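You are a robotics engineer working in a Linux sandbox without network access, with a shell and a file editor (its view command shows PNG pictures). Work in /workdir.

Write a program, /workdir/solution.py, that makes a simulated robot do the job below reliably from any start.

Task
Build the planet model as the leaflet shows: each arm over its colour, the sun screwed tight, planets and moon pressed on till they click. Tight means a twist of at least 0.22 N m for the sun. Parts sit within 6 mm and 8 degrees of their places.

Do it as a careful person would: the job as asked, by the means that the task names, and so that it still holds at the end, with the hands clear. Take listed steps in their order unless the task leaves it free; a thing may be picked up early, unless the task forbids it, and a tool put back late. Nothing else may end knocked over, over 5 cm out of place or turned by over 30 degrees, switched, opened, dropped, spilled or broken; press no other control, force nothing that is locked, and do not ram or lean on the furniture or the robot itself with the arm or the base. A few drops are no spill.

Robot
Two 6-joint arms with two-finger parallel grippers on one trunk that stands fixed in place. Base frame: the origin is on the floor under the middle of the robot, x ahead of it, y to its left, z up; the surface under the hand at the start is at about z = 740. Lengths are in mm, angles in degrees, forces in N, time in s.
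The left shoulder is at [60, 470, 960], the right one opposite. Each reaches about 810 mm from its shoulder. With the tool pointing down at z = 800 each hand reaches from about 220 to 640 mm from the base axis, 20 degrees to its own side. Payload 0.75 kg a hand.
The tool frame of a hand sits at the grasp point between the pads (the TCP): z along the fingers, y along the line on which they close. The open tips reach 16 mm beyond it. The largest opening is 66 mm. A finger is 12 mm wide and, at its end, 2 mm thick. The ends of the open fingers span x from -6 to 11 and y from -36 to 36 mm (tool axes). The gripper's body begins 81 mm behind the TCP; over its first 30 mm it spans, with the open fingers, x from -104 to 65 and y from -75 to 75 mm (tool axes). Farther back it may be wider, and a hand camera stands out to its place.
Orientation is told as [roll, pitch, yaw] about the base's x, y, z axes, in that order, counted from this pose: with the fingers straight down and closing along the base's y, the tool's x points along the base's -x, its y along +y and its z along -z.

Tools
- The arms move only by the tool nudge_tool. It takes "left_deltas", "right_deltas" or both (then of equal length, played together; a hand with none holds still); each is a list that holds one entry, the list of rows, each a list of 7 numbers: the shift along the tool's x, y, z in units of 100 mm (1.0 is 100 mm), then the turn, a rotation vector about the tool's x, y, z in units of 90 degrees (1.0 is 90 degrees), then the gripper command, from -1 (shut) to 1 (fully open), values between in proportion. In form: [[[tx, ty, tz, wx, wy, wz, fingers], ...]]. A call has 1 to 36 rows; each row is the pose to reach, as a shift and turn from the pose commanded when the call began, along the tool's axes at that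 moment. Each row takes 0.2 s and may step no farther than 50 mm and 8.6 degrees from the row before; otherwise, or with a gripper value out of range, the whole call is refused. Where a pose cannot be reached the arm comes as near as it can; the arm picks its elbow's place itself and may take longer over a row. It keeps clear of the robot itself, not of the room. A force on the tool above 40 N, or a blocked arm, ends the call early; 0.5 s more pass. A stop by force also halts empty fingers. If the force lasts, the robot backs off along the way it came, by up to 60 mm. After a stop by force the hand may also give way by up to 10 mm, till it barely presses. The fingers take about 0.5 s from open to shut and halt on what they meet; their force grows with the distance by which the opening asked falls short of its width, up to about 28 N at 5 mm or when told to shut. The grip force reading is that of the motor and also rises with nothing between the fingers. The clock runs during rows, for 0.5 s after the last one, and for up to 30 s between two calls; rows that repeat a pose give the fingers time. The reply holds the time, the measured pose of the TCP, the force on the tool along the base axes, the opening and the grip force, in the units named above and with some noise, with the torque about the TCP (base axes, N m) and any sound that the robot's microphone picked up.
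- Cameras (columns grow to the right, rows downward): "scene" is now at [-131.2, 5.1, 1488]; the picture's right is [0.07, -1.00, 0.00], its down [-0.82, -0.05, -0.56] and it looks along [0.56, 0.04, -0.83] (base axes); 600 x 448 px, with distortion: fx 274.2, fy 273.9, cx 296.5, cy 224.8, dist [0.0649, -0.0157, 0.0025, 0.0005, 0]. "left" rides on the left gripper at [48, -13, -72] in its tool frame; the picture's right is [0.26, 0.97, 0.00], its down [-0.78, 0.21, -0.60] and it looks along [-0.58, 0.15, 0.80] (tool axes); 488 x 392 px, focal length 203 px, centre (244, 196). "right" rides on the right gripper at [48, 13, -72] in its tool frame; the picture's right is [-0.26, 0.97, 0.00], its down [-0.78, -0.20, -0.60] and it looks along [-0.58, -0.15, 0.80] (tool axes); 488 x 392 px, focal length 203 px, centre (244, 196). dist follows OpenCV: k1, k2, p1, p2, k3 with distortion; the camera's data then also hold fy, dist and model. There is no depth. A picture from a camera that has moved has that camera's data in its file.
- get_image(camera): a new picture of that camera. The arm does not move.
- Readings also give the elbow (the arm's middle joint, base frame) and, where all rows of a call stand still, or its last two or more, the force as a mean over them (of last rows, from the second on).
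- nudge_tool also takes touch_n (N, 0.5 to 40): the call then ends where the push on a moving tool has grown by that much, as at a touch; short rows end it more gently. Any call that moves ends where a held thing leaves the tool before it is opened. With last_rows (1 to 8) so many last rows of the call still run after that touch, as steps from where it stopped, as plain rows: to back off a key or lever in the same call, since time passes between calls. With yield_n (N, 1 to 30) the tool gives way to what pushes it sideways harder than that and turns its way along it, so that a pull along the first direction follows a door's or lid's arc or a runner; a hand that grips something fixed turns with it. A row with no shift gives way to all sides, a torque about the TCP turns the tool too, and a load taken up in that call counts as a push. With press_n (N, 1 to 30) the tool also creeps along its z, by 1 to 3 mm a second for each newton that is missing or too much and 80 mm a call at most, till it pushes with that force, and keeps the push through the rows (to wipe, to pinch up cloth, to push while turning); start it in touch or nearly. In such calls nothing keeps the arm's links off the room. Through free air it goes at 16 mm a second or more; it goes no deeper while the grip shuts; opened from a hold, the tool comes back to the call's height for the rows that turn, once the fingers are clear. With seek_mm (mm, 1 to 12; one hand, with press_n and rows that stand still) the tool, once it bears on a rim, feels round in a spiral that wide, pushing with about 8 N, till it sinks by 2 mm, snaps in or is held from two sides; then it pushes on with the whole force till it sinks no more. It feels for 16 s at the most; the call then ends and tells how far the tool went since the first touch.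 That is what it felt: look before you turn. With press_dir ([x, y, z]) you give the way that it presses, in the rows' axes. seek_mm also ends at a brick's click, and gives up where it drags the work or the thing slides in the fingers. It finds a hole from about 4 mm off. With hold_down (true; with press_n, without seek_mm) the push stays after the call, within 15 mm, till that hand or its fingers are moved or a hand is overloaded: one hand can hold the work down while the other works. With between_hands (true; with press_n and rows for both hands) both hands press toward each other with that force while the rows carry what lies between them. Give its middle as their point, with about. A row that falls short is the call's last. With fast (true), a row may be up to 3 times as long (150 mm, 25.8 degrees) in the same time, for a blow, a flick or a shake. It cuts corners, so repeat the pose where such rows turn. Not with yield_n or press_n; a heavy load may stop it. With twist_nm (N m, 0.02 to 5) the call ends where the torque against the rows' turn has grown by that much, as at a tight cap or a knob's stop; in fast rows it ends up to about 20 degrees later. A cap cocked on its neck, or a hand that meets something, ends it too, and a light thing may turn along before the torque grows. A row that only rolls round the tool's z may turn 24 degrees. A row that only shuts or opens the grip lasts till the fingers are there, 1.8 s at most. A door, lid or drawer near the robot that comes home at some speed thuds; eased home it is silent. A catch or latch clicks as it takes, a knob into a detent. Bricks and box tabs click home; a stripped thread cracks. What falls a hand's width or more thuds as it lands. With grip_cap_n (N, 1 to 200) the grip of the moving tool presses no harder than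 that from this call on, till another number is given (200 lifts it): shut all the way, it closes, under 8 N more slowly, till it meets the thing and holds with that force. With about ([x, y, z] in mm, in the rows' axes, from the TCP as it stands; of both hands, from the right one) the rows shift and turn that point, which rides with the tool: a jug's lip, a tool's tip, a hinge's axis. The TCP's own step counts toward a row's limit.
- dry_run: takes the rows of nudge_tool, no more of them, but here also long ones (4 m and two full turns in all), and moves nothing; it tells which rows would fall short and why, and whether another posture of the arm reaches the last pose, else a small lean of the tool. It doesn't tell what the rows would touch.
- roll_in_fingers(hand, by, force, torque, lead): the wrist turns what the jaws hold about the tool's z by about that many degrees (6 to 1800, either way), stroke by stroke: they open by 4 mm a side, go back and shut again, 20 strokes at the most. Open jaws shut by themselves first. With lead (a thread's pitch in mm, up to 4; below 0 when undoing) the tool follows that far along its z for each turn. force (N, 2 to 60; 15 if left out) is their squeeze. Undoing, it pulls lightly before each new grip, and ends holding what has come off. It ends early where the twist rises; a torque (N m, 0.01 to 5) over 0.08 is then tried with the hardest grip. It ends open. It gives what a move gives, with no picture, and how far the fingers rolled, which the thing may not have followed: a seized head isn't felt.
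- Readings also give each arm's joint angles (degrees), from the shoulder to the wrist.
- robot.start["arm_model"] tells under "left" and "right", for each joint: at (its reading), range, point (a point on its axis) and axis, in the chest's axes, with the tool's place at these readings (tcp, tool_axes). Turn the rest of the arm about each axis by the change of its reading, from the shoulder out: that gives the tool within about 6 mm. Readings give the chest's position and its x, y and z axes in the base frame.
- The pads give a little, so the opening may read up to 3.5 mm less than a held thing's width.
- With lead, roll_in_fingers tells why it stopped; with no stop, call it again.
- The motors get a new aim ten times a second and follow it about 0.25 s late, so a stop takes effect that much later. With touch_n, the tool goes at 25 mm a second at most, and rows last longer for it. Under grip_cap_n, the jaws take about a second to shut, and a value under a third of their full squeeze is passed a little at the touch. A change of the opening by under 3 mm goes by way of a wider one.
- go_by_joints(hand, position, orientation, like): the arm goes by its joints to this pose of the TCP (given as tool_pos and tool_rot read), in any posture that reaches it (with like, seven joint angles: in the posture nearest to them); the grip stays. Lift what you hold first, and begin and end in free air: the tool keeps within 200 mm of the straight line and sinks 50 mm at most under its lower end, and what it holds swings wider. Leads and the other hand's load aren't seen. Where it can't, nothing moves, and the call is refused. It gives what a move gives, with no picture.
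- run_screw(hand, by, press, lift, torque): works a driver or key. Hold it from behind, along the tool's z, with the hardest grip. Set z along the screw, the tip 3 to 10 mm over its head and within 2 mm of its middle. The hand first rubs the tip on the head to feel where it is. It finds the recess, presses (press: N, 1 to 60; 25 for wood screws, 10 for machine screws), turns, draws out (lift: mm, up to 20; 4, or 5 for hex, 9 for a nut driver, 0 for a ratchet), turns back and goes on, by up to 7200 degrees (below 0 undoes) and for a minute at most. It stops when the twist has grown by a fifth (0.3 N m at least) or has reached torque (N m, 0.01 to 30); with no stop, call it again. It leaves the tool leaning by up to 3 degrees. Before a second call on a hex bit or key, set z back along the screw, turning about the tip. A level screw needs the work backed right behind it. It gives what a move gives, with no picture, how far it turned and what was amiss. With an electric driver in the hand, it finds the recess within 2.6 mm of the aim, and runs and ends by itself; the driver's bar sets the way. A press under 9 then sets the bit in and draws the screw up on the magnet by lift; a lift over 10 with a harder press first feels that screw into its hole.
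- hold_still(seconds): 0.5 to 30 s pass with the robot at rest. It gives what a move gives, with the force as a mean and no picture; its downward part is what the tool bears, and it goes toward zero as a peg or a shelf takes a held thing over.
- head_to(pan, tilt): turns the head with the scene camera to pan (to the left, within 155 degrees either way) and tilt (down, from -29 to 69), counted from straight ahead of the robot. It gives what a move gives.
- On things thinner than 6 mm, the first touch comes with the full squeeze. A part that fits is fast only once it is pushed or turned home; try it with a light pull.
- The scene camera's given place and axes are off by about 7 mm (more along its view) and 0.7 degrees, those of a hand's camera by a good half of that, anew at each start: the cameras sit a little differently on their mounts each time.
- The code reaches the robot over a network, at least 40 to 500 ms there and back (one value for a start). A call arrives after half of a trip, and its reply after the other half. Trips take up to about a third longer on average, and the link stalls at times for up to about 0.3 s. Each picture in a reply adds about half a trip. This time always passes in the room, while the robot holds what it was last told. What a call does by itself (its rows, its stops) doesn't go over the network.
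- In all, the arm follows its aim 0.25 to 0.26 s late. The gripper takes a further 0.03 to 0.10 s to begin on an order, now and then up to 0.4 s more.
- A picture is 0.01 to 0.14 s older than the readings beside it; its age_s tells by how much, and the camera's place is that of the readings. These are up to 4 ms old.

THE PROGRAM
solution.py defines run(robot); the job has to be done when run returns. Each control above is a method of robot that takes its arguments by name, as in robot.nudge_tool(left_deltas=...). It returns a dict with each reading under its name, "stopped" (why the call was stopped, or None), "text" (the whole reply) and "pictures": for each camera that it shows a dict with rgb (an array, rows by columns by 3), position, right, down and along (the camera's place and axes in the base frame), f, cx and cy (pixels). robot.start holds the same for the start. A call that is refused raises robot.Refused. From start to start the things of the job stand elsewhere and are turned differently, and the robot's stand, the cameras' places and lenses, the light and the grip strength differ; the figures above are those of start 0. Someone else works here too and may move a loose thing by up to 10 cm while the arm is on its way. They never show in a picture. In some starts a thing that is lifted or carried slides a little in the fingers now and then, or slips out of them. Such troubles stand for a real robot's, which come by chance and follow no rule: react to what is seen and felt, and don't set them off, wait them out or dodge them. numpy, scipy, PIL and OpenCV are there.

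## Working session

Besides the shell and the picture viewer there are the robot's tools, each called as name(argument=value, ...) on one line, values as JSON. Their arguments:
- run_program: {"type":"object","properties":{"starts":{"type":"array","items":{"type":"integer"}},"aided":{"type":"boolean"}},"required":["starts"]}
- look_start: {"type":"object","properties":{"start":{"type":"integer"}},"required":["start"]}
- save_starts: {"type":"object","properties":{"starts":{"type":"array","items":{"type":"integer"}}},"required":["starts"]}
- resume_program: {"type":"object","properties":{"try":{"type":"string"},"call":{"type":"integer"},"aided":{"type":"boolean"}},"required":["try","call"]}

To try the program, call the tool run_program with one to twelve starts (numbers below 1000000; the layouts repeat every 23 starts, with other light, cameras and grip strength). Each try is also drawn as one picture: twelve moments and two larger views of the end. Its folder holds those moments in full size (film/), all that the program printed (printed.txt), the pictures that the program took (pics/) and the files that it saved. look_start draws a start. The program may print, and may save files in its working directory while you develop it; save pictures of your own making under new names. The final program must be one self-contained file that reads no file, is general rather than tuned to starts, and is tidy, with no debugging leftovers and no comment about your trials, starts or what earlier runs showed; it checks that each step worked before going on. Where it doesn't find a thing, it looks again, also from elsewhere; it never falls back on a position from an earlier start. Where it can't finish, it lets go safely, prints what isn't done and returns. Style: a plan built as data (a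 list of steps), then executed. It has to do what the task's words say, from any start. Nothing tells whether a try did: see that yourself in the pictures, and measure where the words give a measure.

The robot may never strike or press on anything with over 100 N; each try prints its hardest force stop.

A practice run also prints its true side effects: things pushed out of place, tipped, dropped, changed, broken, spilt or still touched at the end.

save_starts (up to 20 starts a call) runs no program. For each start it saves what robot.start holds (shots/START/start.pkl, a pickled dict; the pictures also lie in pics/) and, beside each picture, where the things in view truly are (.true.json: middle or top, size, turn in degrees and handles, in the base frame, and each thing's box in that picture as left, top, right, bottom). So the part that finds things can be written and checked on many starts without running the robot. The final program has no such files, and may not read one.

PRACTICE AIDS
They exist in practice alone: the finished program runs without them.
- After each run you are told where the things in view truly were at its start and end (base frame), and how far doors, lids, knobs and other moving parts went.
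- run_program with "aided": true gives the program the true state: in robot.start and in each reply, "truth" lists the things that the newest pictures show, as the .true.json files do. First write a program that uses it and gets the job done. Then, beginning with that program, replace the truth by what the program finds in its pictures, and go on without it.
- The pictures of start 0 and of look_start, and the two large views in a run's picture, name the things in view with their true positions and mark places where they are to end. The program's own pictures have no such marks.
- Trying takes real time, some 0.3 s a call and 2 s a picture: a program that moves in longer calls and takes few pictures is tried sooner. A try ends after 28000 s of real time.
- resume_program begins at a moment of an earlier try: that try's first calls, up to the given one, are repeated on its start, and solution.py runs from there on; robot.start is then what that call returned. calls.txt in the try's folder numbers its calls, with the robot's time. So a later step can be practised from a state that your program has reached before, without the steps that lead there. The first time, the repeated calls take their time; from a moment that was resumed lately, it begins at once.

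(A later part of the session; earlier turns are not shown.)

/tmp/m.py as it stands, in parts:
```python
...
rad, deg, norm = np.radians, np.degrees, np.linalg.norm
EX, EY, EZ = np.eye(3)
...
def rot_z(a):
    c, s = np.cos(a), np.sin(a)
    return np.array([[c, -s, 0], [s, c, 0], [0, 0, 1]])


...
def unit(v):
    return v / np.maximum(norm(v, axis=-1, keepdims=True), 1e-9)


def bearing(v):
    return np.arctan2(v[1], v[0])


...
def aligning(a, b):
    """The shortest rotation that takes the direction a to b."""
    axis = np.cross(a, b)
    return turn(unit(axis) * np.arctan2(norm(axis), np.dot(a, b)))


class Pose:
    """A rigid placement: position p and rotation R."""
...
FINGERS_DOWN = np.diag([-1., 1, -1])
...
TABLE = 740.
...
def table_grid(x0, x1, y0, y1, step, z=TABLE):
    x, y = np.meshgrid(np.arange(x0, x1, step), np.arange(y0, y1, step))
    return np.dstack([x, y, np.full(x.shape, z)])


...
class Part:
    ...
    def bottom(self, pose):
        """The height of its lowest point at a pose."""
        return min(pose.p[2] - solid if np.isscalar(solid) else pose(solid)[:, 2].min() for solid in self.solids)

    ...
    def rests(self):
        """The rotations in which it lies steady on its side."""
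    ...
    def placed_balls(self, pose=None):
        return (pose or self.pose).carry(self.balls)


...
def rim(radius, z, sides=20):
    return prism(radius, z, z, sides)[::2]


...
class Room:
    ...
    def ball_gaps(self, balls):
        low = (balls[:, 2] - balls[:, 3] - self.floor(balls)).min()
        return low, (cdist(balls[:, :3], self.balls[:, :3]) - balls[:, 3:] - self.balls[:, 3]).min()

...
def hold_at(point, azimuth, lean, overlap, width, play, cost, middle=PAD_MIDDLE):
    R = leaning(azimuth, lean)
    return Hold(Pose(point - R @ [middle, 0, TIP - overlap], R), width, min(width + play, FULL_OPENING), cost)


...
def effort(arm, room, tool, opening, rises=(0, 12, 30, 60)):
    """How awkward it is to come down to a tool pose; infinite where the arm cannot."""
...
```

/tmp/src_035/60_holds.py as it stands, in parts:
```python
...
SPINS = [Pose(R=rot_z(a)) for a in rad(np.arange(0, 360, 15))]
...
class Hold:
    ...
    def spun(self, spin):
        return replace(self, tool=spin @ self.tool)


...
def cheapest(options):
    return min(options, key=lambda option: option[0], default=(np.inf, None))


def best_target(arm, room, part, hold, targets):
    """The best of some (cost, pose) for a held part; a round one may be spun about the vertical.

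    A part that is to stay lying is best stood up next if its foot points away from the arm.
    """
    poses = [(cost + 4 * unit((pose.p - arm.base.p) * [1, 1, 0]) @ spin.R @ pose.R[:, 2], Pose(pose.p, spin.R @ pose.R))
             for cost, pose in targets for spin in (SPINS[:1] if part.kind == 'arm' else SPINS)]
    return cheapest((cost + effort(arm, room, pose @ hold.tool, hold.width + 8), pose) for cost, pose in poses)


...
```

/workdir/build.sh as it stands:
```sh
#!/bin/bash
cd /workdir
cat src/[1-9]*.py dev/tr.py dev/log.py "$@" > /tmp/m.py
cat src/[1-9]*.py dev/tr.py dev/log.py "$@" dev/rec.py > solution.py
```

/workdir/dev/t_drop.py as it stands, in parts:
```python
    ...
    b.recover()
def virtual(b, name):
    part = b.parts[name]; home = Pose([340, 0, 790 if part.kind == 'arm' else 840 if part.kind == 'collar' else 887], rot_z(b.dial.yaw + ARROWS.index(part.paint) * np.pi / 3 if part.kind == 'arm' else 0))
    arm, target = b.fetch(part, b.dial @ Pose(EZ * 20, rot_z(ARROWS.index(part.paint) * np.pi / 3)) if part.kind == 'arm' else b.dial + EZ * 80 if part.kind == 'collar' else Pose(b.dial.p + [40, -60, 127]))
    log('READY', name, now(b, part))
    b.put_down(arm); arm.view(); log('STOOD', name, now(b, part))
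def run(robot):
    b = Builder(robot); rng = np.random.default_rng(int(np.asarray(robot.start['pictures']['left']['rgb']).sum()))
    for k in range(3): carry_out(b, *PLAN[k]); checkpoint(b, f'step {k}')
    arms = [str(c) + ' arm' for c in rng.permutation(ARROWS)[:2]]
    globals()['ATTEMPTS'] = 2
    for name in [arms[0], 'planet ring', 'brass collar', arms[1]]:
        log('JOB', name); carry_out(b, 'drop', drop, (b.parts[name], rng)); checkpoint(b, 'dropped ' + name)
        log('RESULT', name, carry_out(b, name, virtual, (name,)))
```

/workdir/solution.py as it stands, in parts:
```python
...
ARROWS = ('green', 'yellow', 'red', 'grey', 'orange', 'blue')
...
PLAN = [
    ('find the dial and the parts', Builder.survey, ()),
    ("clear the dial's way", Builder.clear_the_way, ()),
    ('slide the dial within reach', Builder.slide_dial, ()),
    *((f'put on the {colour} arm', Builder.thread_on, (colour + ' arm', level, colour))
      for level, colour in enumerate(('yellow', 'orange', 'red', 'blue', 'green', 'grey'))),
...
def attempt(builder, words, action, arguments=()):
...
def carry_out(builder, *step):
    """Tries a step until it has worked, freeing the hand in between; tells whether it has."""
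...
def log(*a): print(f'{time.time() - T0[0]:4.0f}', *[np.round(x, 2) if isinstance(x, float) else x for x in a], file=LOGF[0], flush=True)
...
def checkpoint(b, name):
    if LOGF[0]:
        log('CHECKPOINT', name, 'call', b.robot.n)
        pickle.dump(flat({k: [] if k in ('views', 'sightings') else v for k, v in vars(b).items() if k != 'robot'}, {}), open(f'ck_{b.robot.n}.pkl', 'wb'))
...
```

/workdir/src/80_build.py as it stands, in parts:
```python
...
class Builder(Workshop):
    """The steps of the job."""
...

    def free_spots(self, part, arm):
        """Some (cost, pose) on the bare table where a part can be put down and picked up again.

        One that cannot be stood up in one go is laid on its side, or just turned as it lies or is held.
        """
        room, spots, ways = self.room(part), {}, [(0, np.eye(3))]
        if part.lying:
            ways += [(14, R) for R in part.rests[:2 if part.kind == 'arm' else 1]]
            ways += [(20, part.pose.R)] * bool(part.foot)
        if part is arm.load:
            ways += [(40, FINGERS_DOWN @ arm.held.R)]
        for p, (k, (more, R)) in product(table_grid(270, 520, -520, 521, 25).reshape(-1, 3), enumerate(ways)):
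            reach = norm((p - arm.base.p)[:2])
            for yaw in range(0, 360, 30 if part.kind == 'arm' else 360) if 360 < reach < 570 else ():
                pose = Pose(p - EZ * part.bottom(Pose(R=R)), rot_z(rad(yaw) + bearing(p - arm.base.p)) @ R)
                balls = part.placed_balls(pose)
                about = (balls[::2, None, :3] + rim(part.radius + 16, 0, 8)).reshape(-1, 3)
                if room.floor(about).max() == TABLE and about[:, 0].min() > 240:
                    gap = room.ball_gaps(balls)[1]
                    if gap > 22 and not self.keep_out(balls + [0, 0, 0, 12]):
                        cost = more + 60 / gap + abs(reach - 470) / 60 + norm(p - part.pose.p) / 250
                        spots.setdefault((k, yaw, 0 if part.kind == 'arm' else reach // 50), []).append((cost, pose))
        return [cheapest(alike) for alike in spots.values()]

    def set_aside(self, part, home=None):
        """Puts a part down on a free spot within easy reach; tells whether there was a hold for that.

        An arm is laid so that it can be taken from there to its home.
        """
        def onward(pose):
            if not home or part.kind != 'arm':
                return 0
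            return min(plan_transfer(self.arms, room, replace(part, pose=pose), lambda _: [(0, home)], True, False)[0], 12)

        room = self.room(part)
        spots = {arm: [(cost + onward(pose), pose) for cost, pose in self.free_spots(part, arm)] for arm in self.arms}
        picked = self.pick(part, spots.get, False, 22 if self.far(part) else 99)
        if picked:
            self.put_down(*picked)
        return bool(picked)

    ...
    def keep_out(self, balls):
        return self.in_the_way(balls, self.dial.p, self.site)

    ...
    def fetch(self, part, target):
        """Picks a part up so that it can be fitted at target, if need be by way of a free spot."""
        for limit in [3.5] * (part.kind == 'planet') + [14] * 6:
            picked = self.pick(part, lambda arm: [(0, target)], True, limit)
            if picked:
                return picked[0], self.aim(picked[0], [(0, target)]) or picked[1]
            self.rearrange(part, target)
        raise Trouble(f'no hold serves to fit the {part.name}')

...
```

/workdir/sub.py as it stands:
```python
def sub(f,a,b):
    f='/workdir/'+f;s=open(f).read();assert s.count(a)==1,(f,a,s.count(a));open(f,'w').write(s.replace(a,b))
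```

```bash
cd /workdir; python3 - <<'E'
from sub import sub
f='src/80_build.py'
sub(f,'''            reach = norm((p - arm.base.p)[:2])
            for yaw in range(0, 360, 30 if part.kind == 'arm' else 360) if 360 < reach < 570 else ():
''','''            reach = norm((p - arm.base.p)[:2])
            if not 360 < reach < 570:
                continue
            if more:
                slant = hold_at(p + EZ * 12, bearing(p - arm.base.p), rad(48), 0, 0, 0, 0).tool
                more += min(effort(arm, room, slant, 2 * part.radius + 9), 12) / 2
            for yaw in range(0, 360, 30 if part.kind == 'arm' else 360):
''')
E
./build.sh; (timeout 400 python3 t57.py planet "[0,1,7,8,9]+list(range(12,30))" > v/o1.txt 2>&1 &  timeout 400 python3 t57.py arm "range(16)" > v/o2.txt 2>&1; wait); cat v/o1.txt v/o2.txt
```

```text
0 grey planet [ 589. -272.  754.] top -34 6s ok ['right 25.1 lean 83', 'right 12.8 lean 41', 'right 0.7 lean 8']
1 blue planet [ 320. -453.  751.] top 21 7s ok ['right 22.5 lean 68', 'right 5.8 lean 45', 'right 0.8 lean 8']
7 white moon [541. -69. 746.] top 0 6s ok ['right 22.2 lean 98', 'right 9.2 lean 45', 'right 0.8 lean 8']
8 grey planet [ 382. -368.  748.] top 36 19s no hold serves to fit the grey planet ['right 32.0 lean 116', 'right 23.4 lean 94', 'right 23.4 lean 94', 'right 23.4 lean 94', 'right 23.4 lean 94', 'right 23.4 lean 94', 'right 23.4 lean 94']
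9 red planet [ 590. -406.  754.] top -73 7s ok ['right 21.7 lean 90', 'right 7.3 lean 45', 'right 0.8 lean 8']
12 green planet [ 351. -305.  750.] top 140 2s ok ['right 5.7 lean 38', 'right 0.7 lean 8']
13 white moon [554. -89. 746.] top -17 10s ok ['right 21.4 lean 105', 'right 10.3 lean 60', 'left 0.5 lean 23']
14 orange planet [ 292. -293.  760.] top -61 0s ok ['right 1.3 lean 23']
15 white moon [ 321. -331.  746.] top -131 3s ok ['right 11.3 lean 52', 'right 0.7 lean 8']
16 blue planet [ 303. -134.  751.] top 173 3s ok ['right 3.8 lean 0 other', 'right 4.8 lean 45', 'left 0.6 lean 23']
17 grey planet [ 465. -145.  748.] top 65 2s ok ['right 8.1 lean 60', 'left 0.5 lean 23']
18 white moon [ 467. -291.  752.] top 29 2s ok ['right 4.6 lean 45', 'right 0.6 lean 8']
19 green planet [ 379. -436.  750.] top -144 1s ok ['right 7.6 lean 30', 'right 0.7 lean 8']
20 white moon [ 313. -227.  746.] top -175 8s ok ['right 4.5 lean 0 other', 'right 9.4 lean 45', 'left 0.5 lean 23']
21 red planet [518.   3. 748.] top -117 1s ok ['right 4.1 lean 38', 'right 0.7 lean 8']
22 grey planet [ 301. -296.  748.] top 80 3s ok ['right 3.7 lean 38', 'right 0.6 lean 8']
23 yellow planet [ 459. -312.  764.] top 156 2s ok ['right 3.6 lean 38', 'right 0.7 lean 8']
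24 red planet [ 471. -218.  754.] top 163 2s ok ['right 6.3 lean 38', 'right 0.9 lean 8']
25 blue planet [ 338. -475.  751.] top 1 4s ok ['right 26.2 lean 73', 'right 7.7 lean 52', 'right 0.5 lean 8']
26 white moon [ 294. -328.  746.] top 94 2s ok ['right 4.5 lean 45', 'right 0.6 lean 8']
27 yellow planet [ 312. -122.  757.] top 126 5s ok ['right 23.9 lean 98', 'right 3.7 lean 45', 'right 0.8 lean 8']
28 green planet [538.  33. 750.] top -5 4s ok ['left 22.2 lean 98', 'left 4.0 lean 38', 'left 0.6 lean 15']
29 white moon [452. -91. 746.] top -157 1s ok ['right 7.9 lean 52', 'right 0.5 lean 8']
0 grey arm [572. 237. 759.] top 160 11s ok ['left 4.1 lean 8 other', 'drag', 'drag', 'left 52.0 lean 64', 'left 17.9 lean 34', 'left 1.2 lean 0']
1 red arm [320. 453. 753.] top 111 2s ok ['left 13.4 lean 45', 'left 1.3 lean 0']
2 grey arm [555.  -1. 753.] top 30 9s ok ['drag', 'drag', 'right 42.1 lean 98', 'right 14.0 lean 38', 'right 1.3 lean 0']
3 green arm [550. 259. 759.] top 5 4s ok ['left 42.8 lean 79', 'left 12.4 lean 41', 'left 1.2 lean 0']
4 green arm [612.  -7. 753.] top -65 6s ok ['drag', 'drag', 'right 20.5 lean 60', 'right 3.3 lean 0']
5 green arm [292. 310. 753.] top -97 2s ok ['left 11.0 lean 34', 'left 1.2 lean 0']
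6 red arm [613. 388. 753.] top 71 11s no hold serves to fit the red arm ['drag', 'drag', 'drag', 'left 10.4 lean 23 other', 'drag', 'left 44.0 lean 86']
7 grey arm [541.  69. 753.] top 90 2s ok ['left 12.1 lean 41', 'left 1.1 lean 0']
8 green arm [423. 148. 753.] top -101 2s ok ['left 16.0 lean 52', 'left 1.3 lean 0']
9 red arm [368. 365. 753.] top -150 2s ok ['left 19.2 lean 56', 'left 2.0 lean 0']
10 green arm [321. 345. 753.] top 104 2s ok ['left 13.8 lean 49', 'left 1.7 lean 0']
11 yellow arm [476. 114. 753.] top -76 3s ok ['left 42.8 lean 82', 'left 13.8 lean 41', 'left 1.2 lean 0']
12 blue arm [505.  11. 753.] top 50 4s ok ['drag', 'left 13.6 lean 52', 'left 2.3 lean 0']
13 grey arm [485. -49. 753.] top 121 2s ok ['left 16.3 lean 56', 'left 2.0 lean 0']
14 yellow arm [350. 295. 753.] top -67 2s ok ['left 14.0 lean 56', 'left 1.4 lean 0']
15 grey arm [522. 133. 753.] top -41 4s ok ['left 42.7 lean 90', 'left 12.4 lean 41', 'left 1.1 lean 0']
```

```bash
cd /workdir; python3 - <<'E'
from sub import sub
f='src/80_build.py'
s=open(f).read()
a=s.index('    def free_spots');b=s.index('    def set_aside')
s=s[:a]+'''    def free_spots(self, part, arm):
        """Some (cost, pose) on the bare table where a part can be put down and picked up again.

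        One that cannot be stood up in one go is laid so that a slanting hand can stand it up next.
        """
        def slanting(pose):
            away, lean = bearing(-pose.R[:, 2]), min(.55 * pose.tilt, .9)
            tools = [hold_at(pose.p + EZ * 4, away + k * np.pi, lean * (-1) ** k, 0, 0, 0, 0).tool for k in (0, 1)]
            return min(12, *(effort(arm, room, tool, 2 * part.radius + 9) for tool in tools))

        room, spots, ways = self.room(part), {}, [(0, np.eye(3))]
        if part.lying and part.kind == 'arm':
            ways += [(14, R) for R in part.rests]
        elif part.lying and part.rests:
            top = part.pose.R[:, 2]
            ways += [(14, aligning(top, rot_z(bearing(top)) @ part.rests[0][:, 2]) @ part.pose.R)]
            ways += [(20, part.pose.R)] * bool(abs(top[2] - part.rests[0][2, 2]) > .2)
        if part is arm.load:
            ways += [(40, FINGERS_DOWN @ arm.held.R)]
        for p, (k, (more, R)) in product(table_grid(270, 520, -520, 521, 25).reshape(-1, 3), enumerate(ways)):
            reach = norm((p - arm.base.p)[:2])
            for yaw in range(0, 360, 30 if more or part.kind == 'arm' else 360) if 360 < reach < 570 else ():
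                pose = Pose(p - EZ * part.bottom(Pose(R=R)), rot_z(rad(yaw) + bearing(p - arm.base.p)) @ R)
                balls = part.placed_balls(pose)
                about = (balls[::2, None, :3] + rim(part.radius + 16, 0, 8)).reshape(-1, 3)
                if room.floor(about).max() == TABLE and about[:, 0].min() > 240:
                    gap = room.ball_gaps(balls)[1]
                    if gap > 22 and not self.keep_out(balls + [0, 0, 0, 12]):
                        cost = 60 / gap + abs(reach - 470) / 60 + norm(p - part.pose.p) / 250
                        spots.setdefault((k, yaw, 0 if part.kind == 'arm' else reach // 50), []).append(
                            (cost + (more and more + slanting(pose)), pose))
        return [cheapest(alike) for alike in spots.values()]

'''+s[b:]
open(f,'w').write(s)
f='src/60_holds.py'
sub(f,'''    """The best of some (cost, pose) for a held part; a round one may be spun about the vertical.

    A part that is to stay lying is best stood up next if its foot points away from the arm.
    """
    poses = [(cost + 4 * unit((pose.p - arm.base.p) * [1, 1, 0]) @ spin.R @ pose.R[:, 2], Pose(pose.p, spin.R @ pose.R))
             for cost, pose in targets for spin in (SPINS[:1] if part.kind == 'arm' else SPINS)]
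''','''    """The best of some (cost, pose) for a held part; a round one that is to stand may be spun."""
    poses = [(cost, pose @ spin) for cost, pose in targets
             for spin in (SPINS[:1] if part.kind == 'arm' or pose.tilt > .3 else SPINS)]
''')
E
./build.sh; (timeout 500 python3 t57.py planet "[0,1,7,8,9,13,25,27,28]+list(range(30,42))" > v/o1.txt 2>&1 &  timeout 400 python3 t57.py arm "[0,2,3,6,11,15]" > v/o2.txt 2>&1; timeout 400 python3 t57.py collar "range(10)" >> v/o2.txt 2>&1; wait); cat v/o1.txt v/o2.txt
```

```text
0 grey planet [ 589. -272.  754.] top -34 4s ok ['right 24.3 lean 79', 'right 4.7 lean 45', 'right 0.7 lean 8']
1 blue planet [ 320. -453.  751.] top 21 5s ok ['right 19.4 lean 68', 'right 3.7 lean 38', 'right 0.7 lean 8']
7 white moon [541. -69. 746.] top 0 3s ok ['right 20.2 lean 98', 'right 5.2 lean 52', 'right 0.7 lean 8']
8 grey planet [ 382. -368.  748.] top 36 4s ok ['right 31.5 lean 113', 'right 9.1 lean 49', 'right 0.7 lean 8']
9 red planet [ 590. -406.  754.] top -73 5s ok ['right 19.4 lean 90', 'right 3.7 lean 38', 'right 0.7 lean 8']
13 white moon [554. -89. 746.] top -17 4s ok ['right 19.7 lean 105', 'right 4.5 lean 45', 'right 0.7 lean 8']
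25 blue planet [ 338. -475.  751.] top 1 4s ok ['right 23.5 lean 73', 'right 4.0 lean 45', 'right 0.7 lean 8']
27 yellow planet [ 312. -122.  757.] top 126 5s ok ['right 21.0 lean 98', 'right 3.9 lean 38', 'right 0.8 lean 8']
28 green planet [538.  33. 750.] top -5 3s ok ['left 19.1 lean 98', 'left 3.8 lean 38', 'left 0.6 lean 15']
30 yellow planet [ 302. -264.  758.] top 172 2s ok ['right 3.2 lean 45', 'right 0.7 lean 8']
31 blue planet [ 505. -200.  757.] top 27 2s ok ['right 10.8 lean 52', 'right 0.7 lean 8']
32 white moon [ 610. -462.  746.] top -85 7s ok ['drag', 'drag', 'drag', 'right 18.9 lean 82', 'right 5.4 lean 38', 'right 0.7 lean 8']
33 white moon [588. -85. 746.] top -132 2s ok ['right 6.4 lean 45', 'right 0.6 lean 8']
34 yellow planet [ 355. -295.  758.] top -10 3s ok ['right 3.1 lean 23', 'right 0.5 lean 8']
35 yellow planet [ 429. -431.  757.] top 39 5s ok ['right 18.1 lean 82', 'right 3.1 lean 23', 'right 0.7 lean 8']
36 red planet [ 449. -234.  754.] top -86 2s ok ['right 6.0 lean 38', 'right 0.9 lean 8']
37 orange planet [ 294. -322.  760.] top -95 0s ok ['right 2.5 lean 30']
38 orange planet [ 522. -286.  766.] top 100 0s ok ['right 1.0 lean 23']
39 white moon [ 318. -112.  746.] top -144 2s ok ['right 14.0 lean 45', 'left 0.6 lean 23']
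40 blue planet [600.  18. 751.] top -82 2s ok ['right 14.2 lean 36', 'right 0.6 lean 8']
41 green planet [ 314. -388.  750.] top -52 2s ok ['right 6.1 lean 52', 'right 0.7 lean 8']
0 grey arm [572. 237. 759.] top 160 11s ok ['left 4.1 lean 8 other', 'drag', 'drag', 'left 51.2 lean 64', 'left 17.7 lean 45', 'left 5.2 lean 38']
2 grey arm [555.  -1. 753.] top 30 9s ok ['drag', 'drag', 'right 39.5 lean 98', 'right 10.6 lean 49', 'right 1.1 lean 0']
3 green arm [550. 259. 759.] top 5 4s ok ['left 40.1 lean 79', 'right 15.4 lean 41', 'right 1.4 lean 0']
6 red arm [613. 388. 753.] top 71 12s no hold serves to fit the red arm ['drag', 'drag', 'drag', 'left 10.4 lean 23 other', 'drag', 'left 41.0 lean 86']
11 yellow arm [476. 114. 753.] top -76 3s ok ['left 39.1 lean 82', 'left 13.5 lean 52', 'left 1.4 lean 0']
15 grey arm [522. 133. 753.] top -41 5s ok ['left 39.7 lean 90', 'left 12.9 lean 41', 'left 1.1 lean 0']
0 brass collar [556. -49. 751.] top 15 3s ok ['right 27.9 lean 112', 'right 8.8 lean 52', 'right 1.2 lean 0']
1 brass collar [603.  26. 751.] top -155 1s ok ['right 8.1 lean 38', 'right 1.2 lean 0']
2 brass collar [374. 382. 751.] top 105 2s ok ['left 12.1 lean 38', 'left 1.4 lean 0']
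3 brass collar [353. 375. 751.] top 34 2s ok ['left 13.9 lean 60', 'left 5.2 lean 38']
4 brass collar [449. 467. 751.] top 18 3s ok ['left 33.2 lean 109', 'left 7.6 lean 45', 'left 1.3 lean 0']
5 brass collar [553. 223. 757.] top -37 3s ok ['left 27.4 lean 90', 'left 6.0 lean 38', 'right 1.1 lean 8']
6 brass collar [390. 146. 751.] top -144 3s ok ['left 29.4 lean 105', 'left 9.6 lean 52', 'left 1.4 lean 0']
7 brass collar [584. 361. 757.] top -109 5s ok ['left 4.7 lean 0 other', 'left 28.4 lean 90', 'left 14.9 lean 52', 'left 1.3 lean 0']
8 brass collar [616. 119. 751.] top 131 2s ok ['left 11.5 lean 52', 'left 1.3 lean 0']
9 brass collar [370. 270. 751.] top -11 3s ok ['left 22.3 lean 68', 'left 6.8 lean 52', 'right 1.1 lean 8']
```

```bash
cd /workdir; python3 - <<'E'
from sub import sub
sub('src/80_build.py','[14] * 6','[14] * 8')
s=open('dev/t_drop.py').read()
s=s[:s.index('def virtual')]+'''def run(robot):
    b = Builder(robot); rng = np.random.default_rng(int(np.asarray(robot.start['pictures']['left']['rgb']).sum()))
    todo = [str(c) + ' arm' for c in rng.permutation(ARROWS)[:2]] + ['planet ring', 'brass collar']
    for k, step in enumerate(PLAN):
        name = step[2] and step[2][0]
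        if name in todo:
            todo.remove(name); log('JOB', name); attempt(b, 'drop', drop, (b.parts[name], rng)) or attempt(b, 'free', Builder.recover); checkpoint(b, 'dropped ' + name)
        ok = carry_out(b, *step); log('RESULT', step[0], ok); checkpoint(b, f'step {k}')
        if not ok: carry_out(b, *PLAN[-1]); break
    print('doubts', b.doubts)
'''
open('dev/t_drop.py','w').write(s)
E
./build.sh;  (timeout 500 python3 sim.py "[92,96]" "range(1,2)" 0.4 2>&1 | tail -5); ./build.sh dev/t_drop.py; python3 dev/lint.py solution.py | grep -v "unused local"; rm -rf /tmp/src_035; cp -r src /tmp/src_035
```

```text
92 1 9s robot 1045s picks 20 maxcost 5.2 {'yellow planet': ([377.0, -198.0, 758.0], 40)} [] The planet model is built.
96 1 12s robot 1022s picks 20 maxcost 20.4 {'orange planet': ([343.0, -289.0, 760.0], 21), 'red planet': ([336.0, 90.0, 748.0], 62), 'green planet': ([509.0, -97.0, 750.0], 88), 'white moon': ([479.0, -426.0, 746.0], -14)} [] The planet model is built.
unused globals ['_', 'field', 'heard', 'restore', 'truth_now']
unused methods []
```

run_program(starts=[127,129,130,131,135,136,137,118], aided=true)

```text
start 127: the program ran to its end; ended at 1647 s after 975 calls; force stops 0; side effects: none; picture: runs/035_start127/film.png
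truly, at the start (base frame, mm): star dial middle [518.0, 23.0, 802.0], turned -173.0 degrees; yellow arm middle [528.0, 369.0, 799.0], turned 2.0 degrees; orange arm middle [300.0, 376.0, 785.0], turned 93.0 degrees; red arm middle [502.0, 328.0, 791.0], turned 2.0 degrees; blue arm middle [321.0, 149.0, 780.0], turned -95.0 degrees; green arm middle [517.0, 260.0, 778.0], turned 100.0 degrees; grey arm middle [600.0, 255.0, 774.0], turned -63.0 degrees; planet ring middle [520.0, -250.0, 757.0], turned -90.0 degrees; brass collar middle [357.0, 244.0, 747.0], turned -80.0 degrees; yellow planet middle [419.0, -386.0, 761.0], turned 137.0 degrees; orange planet middle [612.0, -388.0, 764.0], turned -70.0 degrees; red planet middle [352.0, -9.0, 752.0], turned -113.0 degrees; blue planet middle [627.0, -304.0, 760.0], turned -161.0 degrees; white moon middle [438.0, -160.0, 756.0], turned -45.0 degrees; green planet middle [387.0, -165.0, 754.0], turned -117.0 degrees; grey planet middle [279.0, -338.0, 751.0], turned 142.0 degrees
truly, at the end (base frame, mm): star dial middle [319.0, 6.0, 802.0], turned -174.0 degrees; yellow arm middle [288.0, -64.0, 821.0], turned -114.0 degrees; orange arm middle [345.0, 64.0, 825.0], turned 66.0 degrees; red arm middle [349.0, -35.0, 837.0], turned -54.0 degrees; blue arm middle [289.0, 50.0, 844.0], turned 125.0 degrees; green arm middle [289.0, 4.0, 848.0], turned -175.0 degrees; grey arm middle [342.0, 8.0, 855.0], turned 5.0 degrees; planet ring middle [254.0, -140.0, 894.0], turned 165.0 degrees; brass collar middle [319.0, 6.0, 847.0], turned -110.0 degrees; yellow planet middle [254.0, -140.0, 888.0], turned 97.0 degrees; orange planet middle [372.0, 125.0, 888.0], turned 70.0 degrees; red planet middle [382.0, -80.0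, 888.0], turned -153.0 degrees; blue planet middle [271.0, 75.0, 888.0], turned -111.0 degrees; white moon middle [255.0, 97.0, 888.0], turned -70.0 degrees; green planet middle [253.0, 1.0, 888.0], turned -68.0 degrees; grey planet middle [369.0, 10.0, 887.0], turned -123.0 degrees
doubts []

start 129: the program ran to its end; ended at 2160 s after 1119 calls; force stops 0; side effects: none; picture: runs/035_start129/film.png
truly, at the start (base frame, mm): star dial middle [568.0, 3.0, 802.0], turned -177.0 degrees; yellow arm middle [513.0, 370.0, 799.0], turned 0.0 degrees; orange arm middle [305.0, 180.0, 785.0], turned -99.0 degrees; red arm middle [486.0, 330.0, 791.0], turned 0.0 degrees; blue arm middle [488.0, 210.0, 786.0], turned 0.0 degrees; green arm middle [707.0, 315.0, 772.0], turned -66.0 degrees; grey arm middle [374.0, 452.0, 768.0], turned 63.0 degrees; planet ring middle [520.0, -250.0, 757.0], turned -90.0 degrees; brass collar middle [593.0, 324.0, 753.0], turned -124.0 degrees; yellow planet middle [408.0, -135.0, 767.0], turned 22.0 degrees; orange planet middle [411.0, 32.0, 764.0], turned -89.0 degrees; red planet middle [389.0, -232.0, 752.0], turned 135.0 degrees; blue planet middle [598.0, -410.0, 754.0], turned 130.0 degrees; white moon middle [480.0, -325.0, 756.0], turned -166.0 degrees; green planet middle [413.0, -445.0, 754.0], turned -109.0 degrees; grey planet middle [344.0, -304.0, 751.0], turned -55.0 degrees
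truly, at the end (base frame, mm): star dial middle [327.0, 6.0, 802.0], turned -177.0 degrees; yellow arm middle [292.0, -64.0, 821.0], turned -117.0 degrees; orange arm middle [355.0, 61.0, 825.0], turned 63.0 degrees; red arm middle [354.0, -37.0, 837.0], turned -57.0 degrees; blue arm middle [298.0, 51.0, 844.0], turned 123.0 degrees; green arm middle [296.0, 4.0, 848.0], turned -178.0 degrees; grey arm middle [349.0, 6.0, 855.0], turned 2.0 degrees; planet ring middle [255.0, -138.0, 894.0], turned 30.0 degrees; brass collar middle [326.0, 5.0, 847.0], turned -121.0 degrees; yellow planet middle [255.0, -137.0, 888.0], turned 24.0 degrees; orange planet middle [385.0, 122.0, 888.0], turned 152.0 degrees; red planet middle [385.0, -83.0, 888.0], turned -173.0 degrees; blue planet middle [281.0, 77.0, 888.0], turned -152.0 degrees; white moon middle [267.0, 99.0, 888.0], turned -73.0 degrees; green planet middle [261.0, 3.0, 888.0], turned -62.0 degrees; grey planet middle [377.0, 7.0, 887.0], turned -128.0 degrees
While trying to press on the red planet: the red planet does not go on.
doubts []

start 130: the program ran to its end; ended at 1505 s after 912 calls; force stops 0; side effects: none; picture: runs/035_start130/film.png
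truly, at the start (base frame, mm): star dial middle [526.0, -57.0, 802.0], turned 99.0 degrees; yellow arm middle [513.0, 270.0, 799.0], turned 0.0 degrees; orange arm middle [498.0, 150.0, 791.0], turned 0.0 degrees; red arm middle [486.0, 230.0, 791.0], turned 0.0 degrees; blue arm middle [488.0, 110.0, 786.0], turned 0.0 degrees; green arm middle [406.0, 413.0, 772.0], turned 99.0 degrees; grey arm middle [495.0, 318.0, 774.0], turned -11.0 degrees; planet ring middle [520.0, -350.0, 757.0], turned -90.0 degrees; brass collar middle [685.0, 227.0, 747.0], turned 156.0 degrees; yellow planet middle [474.0, -271.0, 767.0], turned -141.0 degrees; orange planet middle [369.0, -165.0, 764.0], turned -5.0 degrees; red planet middle [631.0, -211.0, 752.0], turned 25.0 degrees; blue planet middle [405.0, -298.0, 760.0], turned 112.0 degrees; green planet middle [287.0, -369.0, 754.0], turned 22.0 degrees; grey planet middle [710.0, -329.0, 751.0], turned -63.0 degrees; sun middle [379.0, -435.0, 773.0], turned 166.0 degrees
truly, at the end (base frame, mm): star dial middle [357.0, -9.0, 802.0], turned 99.0 degrees; yellow arm middle [285.0, 19.0, 821.0], turned 159.0 degrees; orange arm middle [416.0, -31.0, 825.0], turned -21.0 degrees; red arm middle [318.0, -40.0, 837.0], turned -141.0 degrees; blue arm middle [399.0, 24.0, 844.0], turned 39.0 degrees; green arm middle [353.0, 21.0, 848.0], turned 98.0 degrees; grey arm middle [360.0, -31.0, 855.0], turned -82.0 degrees; planet ring middle [208.0, 48.0, 894.0], turned 87.0 degrees; brass collar middle [357.0, -9.0, 847.0], turned 103.0 degrees; yellow planet middle [208.0, 48.0, 888.0], turned -58.0 degrees; orange planet middle [479.0, -55.0, 888.0], turned 3.0 degrees; red planet middle [275.0, -75.0, 888.0], turned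 47.0 degrees; blue planet middle [423.0, 44.0, 888.0], turned 59.0 degrees; white moon middle [444.0, 61.0, 888.0], turned 104.0 degrees; green planet middle [348.0, 56.0, 888.0], turned -30.0 degrees; grey planet middle [364.0, -58.0, 887.0], turned 63.0 degrees
doubts []

start 131: the program ran to its end; ended at 2972 s after 1713 calls; force stops 0; side effects: none; picture: runs/035_start131/film.png
truly, at the start (base frame, mm): star dial middle [562.0, 83.0, 802.0], turned 6.0 degrees; yellow arm middle [527.0, 417.0, 799.0], turned 1.0 degrees; orange arm middle [514.0, 297.0, 791.0], turned 1.0 degrees; red arm middle [500.0, 377.0, 791.0], turned 1.0 degrees; blue arm middle [333.0, 171.0, 780.0], turned 112.0 degrees; green arm middle [349.0, 304.0, 772.0], turned -163.0 degrees; grey arm middle [357.0, 456.0, 768.0], turned 50.0 degrees; planet ring middle [527.0, -196.0, 757.0], turned -93.0 degrees; brass collar middle [415.0, 535.0, 747.0], turned -156.0 degrees; yellow planet middle [370.0, -153.0, 761.0], turned 108.0 degrees; orange planet middle [455.0, -255.0, 770.0], turned 152.0 degrees; red planet middle [407.0, 15.0, 752.0], turned -68.0 degrees; blue planet middle [663.0, -276.0, 750.0], turned 70.0 degrees; green planet middle [629.0, -70.0, 754.0], turned -118.0 degrees; grey planet middle [520.0, -354.0, 751.0], turned 167.0 degrees; sun middle [632.0, -130.0, 779.0], turned 167.0 degrees
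truly, at the end (base frame, mm): star dial middle [319.0, 12.0, 802.0], turned 6.0 degrees; yellow arm middle [349.0, 84.0, 821.0], turned 67.0 degrees; orange arm middle [294.0, -45.0, 825.0], turned -113.0 degrees; red arm middle [288.0, 53.0, 837.0], turned 127.0 degrees; blue arm middle [350.0, -30.0, 844.0], turned -54.0 degrees; green arm middle [349.0, 16.0, 848.0], turned 6.0 degrees; grey arm middle [296.0, 10.0, 855.0], turned -174.0 degrees; planet ring middle [439.0, -388.0, 742.0], turned -90.0 degrees; brass collar middle [319.0, 13.0, 847.0], turned -153.0 degrees; yellow planet middle [381.0, 160.0, 888.0], turned 7.0 degrees; orange planet middle [268.0, -107.0, 888.0], turned -173.0 degrees; red planet middle [255.0, 97.0, 888.0], turned -64.0 degrees; blue planet middle [369.0, -55.0, 888.0], turned 23.0 degrees; white moon middle [385.0, -77.0, 888.0], turned 116.0 degrees; green planet middle [385.0, 19.0, 888.0], turned -117.0 degrees; grey planet middle [269.0, 7.0, 887.0], turned 157.0 degrees
While trying to clear the dial's way: the left arm stopped early (stopped in row 6 (left hand): the held thing left the tool; the commanded pose is now the measured one).
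While trying to lay the ring on the yellow planet: no hold serves to fit the planet ring.
While trying to lay the ring on the yellow planet: the right arm stopped early (stopped in row 3 (right hand): the held thing left the tool; the commanded pose is now the measured one).
While trying to lay the ring on the yellow planet: no hold serves to fit the planet ring.
While trying to lay the ring on the yellow planet: the right arm stopped early (stopped in row 5 (right hand): the held thing left the tool; the commanded pose is now the measured one).
doubts []

start 135: the program ran to its end; ended at 3211 s after 1691 calls; force stops 0; side effects: none; picture: runs/035_start135/film.png
truly, at the start (base frame, mm): star dial middle [574.0, 4.0, 802.0], turned 11.0 degrees; yellow arm middle [513.0, 370.0, 799.0], turned 0.0 degrees; orange arm middle [498.0, 250.0, 791.0], turned 0.0 degrees; red arm middle [371.0, 283.0, 785.0], turned -67.0 degrees; blue arm middle [488.0, 210.0, 786.0], turned 0.0 degrees; green arm middle [466.0, 410.0, 778.0], turned 0.0 degrees; grey arm middle [408.0, 128.0, 768.0], turned -82.0 degrees; planet ring middle [520.0, -250.0, 757.0], turned -90.0 degrees; brass collar middle [565.0, 291.0, 753.0], turned 170.0 degrees; yellow planet middle [621.0, -332.0, 767.0], turned -99.0 degrees; orange planet middle [564.0, -148.0, 770.0], turned -10.0 degrees; red planet middle [398.0, 9.0, 752.0], turned -7.0 degrees; blue planet middle [299.0, -148.0, 754.0], turned 128.0 degrees; white moon middle [419.0, -72.0, 750.0], turned -154.0 degrees; green planet middle [488.0, -417.0, 754.0], turned 168.0 degrees; grey planet middle [482.0, -359.0, 757.0], turned -8.0 degrees
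truly, at the end (base frame, mm): star dial middle [342.0, -5.0, 802.0], turned 10.0 degrees; yellow arm middle [369.0, 68.0, 821.0], turned 70.0 degrees; orange arm middle [321.0, -64.0, 825.0], turned -110.0 degrees; red arm middle [310.0, 34.0, 837.0], turned 130.0 degrees; blue arm middle [376.0, -46.0, 844.0], turned -51.0 degrees; green arm middle [373.0, 0.0, 848.0], turned 9.0 degrees; grey arm middle [320.0, -8.0, 855.0], turned -171.0 degrees; planet ring middle [444.0, -523.0, 742.0], turned -116.0 degrees; brass collar middle [342.0, -5.0, 847.0], turned 137.0 degrees; yellow planet middle [397.0, 145.0, 888.0], turned 15.0 degrees; orange planet middle [298.0, -127.0, 888.0], turned 59.0 degrees; red planet middle [275.0, 76.0, 888.0], turned -13.0 degrees; blue planet middle [396.0, -70.0, 888.0], turned 166.0 degrees; white moon middle [413.0, -91.0, 888.0], turned -130.0 degrees; green planet middle [408.0, 5.0, 888.0], turned 132.0 degrees; grey planet middle [293.0, -12.0, 887.0], turned -44.0 degrees
While trying to lay the ring on the yellow planet: no hold serves to fit the planet ring.
While trying to lay the ring on the yellow planet: no hold serves to fit the planet ring.
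While trying to lay the ring on the yellow planet: no hold serves to fit the planet ring.
While trying to lay the ring on the yellow planet: no hold serves to fit the planet ring.
doubts []

start 136: the program ran to its end; ended at 389 s after 162 calls; force stops 0; side effects: none; picture: runs/035_start136/film.png
truly, at the start (base frame, mm): star dial middle [421.0, -83.0, 802.0], turned -18.0 degrees; yellow arm middle [513.0, 270.0, 799.0], turned 0.0 degrees; orange arm middle [498.0, 150.0, 791.0], turned 0.0 degrees; red arm middle [486.0, 230.0, 791.0], turned 0.0 degrees; blue arm middle [302.0, 169.0, 780.0], turned -31.0 degrees; green arm middle [433.0, 409.0, 772.0], turned -146.0 degrees; grey arm middle [458.0, 190.0, 774.0], turned 0.0 degrees; planet ring middle [520.0, -350.0, 757.0], turned -90.0 degrees; brass collar middle [691.0, 194.0, 747.0], turned 94.0 degrees; yellow planet middle [386.0, -294.0, 761.0], turned 161.0 degrees; orange planet middle [598.0, -491.0, 764.0], turned -152.0 degrees; red planet middle [509.0, -463.0, 758.0], turned -77.0 degrees; blue planet middle [672.0, -252.0, 754.0], turned -174.0 degrees; white moon middle [414.0, -439.0, 756.0], turned 25.0 degrees; green planet middle [359.0, -476.0, 754.0], turned -141.0 degrees; grey planet middle [433.0, -267.0, 757.0], turned 83.0 degrees
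truly, at the end (base frame, mm): star dial middle [262.0, -7.0, 802.0], turned -18.0 degrees; yellow arm middle [513.0, 270.0, 799.0], turned 0.0 degrees; orange arm middle [498.0, 150.0, 791.0], turned 0.0 degrees; red arm middle [486.0, 230.0, 791.0], turned 0.0 degrees; blue arm middle [302.0, 169.0, 780.0], turned -31.0 degrees; green arm middle [433.0, 409.0, 772.0], turned -146.0 degrees; grey arm middle [458.0, 190.0, 774.0], turned 0.0 degrees; planet ring middle [520.0, -350.0, 757.0], turned -90.0 degrees; brass collar middle [691.0, 194.0, 747.0], turned 94.0 degrees; yellow planet middle [386.0, -294.0, 761.0], turned 161.0 degrees; orange planet middle [598.0, -491.0, 764.0], turned -152.0 degrees; red planet middle [509.0, -463.0, 758.0], turned -77.0 degrees; blue planet middle [672.0, -252.0, 754.0], turned -174.0 degrees; white moon middle [414.0, -439.0, 756.0], turned 25.0 degrees; green planet middle [359.0, -476.0, 754.0], turned -141.0 degrees; grey planet middle [433.0, -267.0, 757.0], turned 83.0 degrees
While trying to slide the dial within reach: the right arm stopped early (out of reach).
While trying to slide the dial within reach: the right arm stopped early (out of reach).
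While trying to slide the dial within reach: the right arm stopped early (out of reach).
While trying to slide the dial within reach: the dial has moved while it was looked at.
doubts []

start 137: the program ran to its end; ended at 1655 s after 964 calls; force stops 0; side effects: none; picture: runs/035_start137/film.png
truly, at the start (base frame, mm): star dial middle [549.0, -59.0, 802.0], turned -175.0 degrees; yellow arm middle [513.0, 270.0, 799.0], turned 0.0 degrees; orange arm middle [339.0, 34.0, 785.0], turned -66.0 degrees; red arm middle [486.0, 230.0, 791.0], turned 0.0 degrees; blue arm middle [488.0, 110.0, 786.0], turned 0.0 degrees; green arm middle [403.0, 395.0, 772.0], turned 158.0 degrees; grey arm middle [606.0, 119.0, 774.0], turned -116.0 degrees; planet ring middle [520.0, -350.0, 757.0], turned -90.0 degrees; brass collar middle [323.0, 207.0, 747.0], turned 64.0 degrees; yellow planet middle [587.0, -238.0, 767.0], turned -179.0 degrees; orange planet middle [423.0, -205.0, 764.0], turned -6.0 degrees; red planet middle [327.0, -99.0, 752.0], turned -35.0 degrees; blue planet middle [663.0, -219.0, 754.0], turned 47.0 degrees; white moon middle [464.0, -516.0, 750.0], turned -144.0 degrees; green planet middle [351.0, -329.0, 754.0], turned -107.0 degrees; grey planet middle [568.0, -295.0, 757.0], turned 150.0 degrees
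truly, at the end (base frame, mm): star dial middle [318.0, -22.0, 802.0], turned -175.0 degrees; yellow arm middle [287.0, -92.0, 821.0], turned -114.0 degrees; orange arm middle [344.0, 35.0, 825.0], turned 66.0 degrees; red arm middle [348.0, -62.0, 837.0], turned -54.0 degrees; blue arm middle [288.0, 22.0, 844.0], turned 125.0 degrees; green arm middle [288.0, -24.0, 848.0], turned -176.0 degrees; grey arm middle [341.0, -20.0, 855.0], turned 4.0 degrees; planet ring middle [253.0, -168.0, 894.0], turned 109.0 degrees; brass collar middle [318.0, -22.0, 847.0], turned -21.0 degrees; yellow planet middle [253.0, -167.0, 888.0], turned 171.0 degrees; orange planet middle [372.0, 97.0, 888.0], turned -60.0 degrees; red planet middle [380.0, -108.0, 888.0], turned -92.0 degrees; blue planet middle [271.0, 48.0, 888.0], turned 111.0 degrees; white moon middle [255.0, 70.0, 888.0], turned -19.0 degrees; green planet middle [253.0, -27.0, 888.0], turned -102.0 degrees; grey planet middle [368.0, -18.0, 887.0], turned 125.0 degrees
doubts []

start 118: the program ran to its end; ended at 1636 s after 957 calls; force stops 0; side effects: none; picture: runs/035_start118/film.png
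truly, at the start (base frame, mm): star dial middle [450.0, 23.0, 802.0], turned 69.0 degrees; yellow arm middle [513.0, 370.0, 799.0], turned 0.0 degrees; orange arm middle [323.0, 332.0, 785.0], turned -56.0 degrees; red arm middle [486.0, 330.0, 791.0], turned 0.0 degrees; blue arm middle [531.0, 198.0, 786.0], turned -174.0 degrees; green arm middle [376.0, 517.0, 772.0], turned 83.0 degrees; grey arm middle [694.0, 310.0, 768.0], turned 52.0 degrees; planet ring middle [520.0, -250.0, 757.0], turned -90.0 degrees; brass collar middle [678.0, 193.0, 747.0], turned 102.0 degrees; yellow planet middle [341.0, -218.0, 761.0], turned -80.0 degrees; orange planet middle [642.0, 6.0, 758.0], turned -61.0 degrees; red planet middle [612.0, -186.0, 758.0], turned -111.0 degrees; blue planet middle [607.0, -234.0, 760.0], turned 74.0 degrees; white moon middle [581.0, -292.0, 756.0], turned -137.0 degrees; green planet middle [458.0, -232.0, 760.0], turned -93.0 degrees; sun middle [475.0, -390.0, 773.0], turned 149.0 degrees
truly, at the end (base frame, mm): star dial middle [328.0, -6.0, 802.0], turned 69.0 degrees; yellow arm middle [280.0, 54.0, 821.0], turned 129.0 degrees; orange arm middle [368.0, -54.0, 825.0], turned -51.0 degrees; red arm middle [279.0, -14.0, 837.0], turned -171.0 degrees; blue arm middle [381.0, 2.0, 844.0], turned 9.0 degrees; green arm middle [340.0, 23.0, 848.0], turned 68.0 degrees; grey arm middle [320.0, -27.0, 855.0], turned -112.0 degrees; planet ring middle [227.0, 118.0, 894.0], turned -14.0 degrees; brass collar middle [328.0, -5.0, 847.0], turned -79.0 degrees; yellow planet middle [227.0, 118.0, 888.0], turned 18.0 degrees; orange planet middle [411.0, -107.0, 888.0], turned -91.0 degrees; red planet middle [224.0, -23.0, 888.0],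 turned -27.0 degrees; blue planet middle [412.0, 7.0, 888.0], turned 52.0 degrees; green planet middle [353.0, 56.0, 888.0], turned -116.0 degrees; grey planet middle [309.0, -52.0, 887.0], turned 28.0 degrees; sun middle [328.0, -6.0, 887.0], turned -32.0 degrees
doubts []
```

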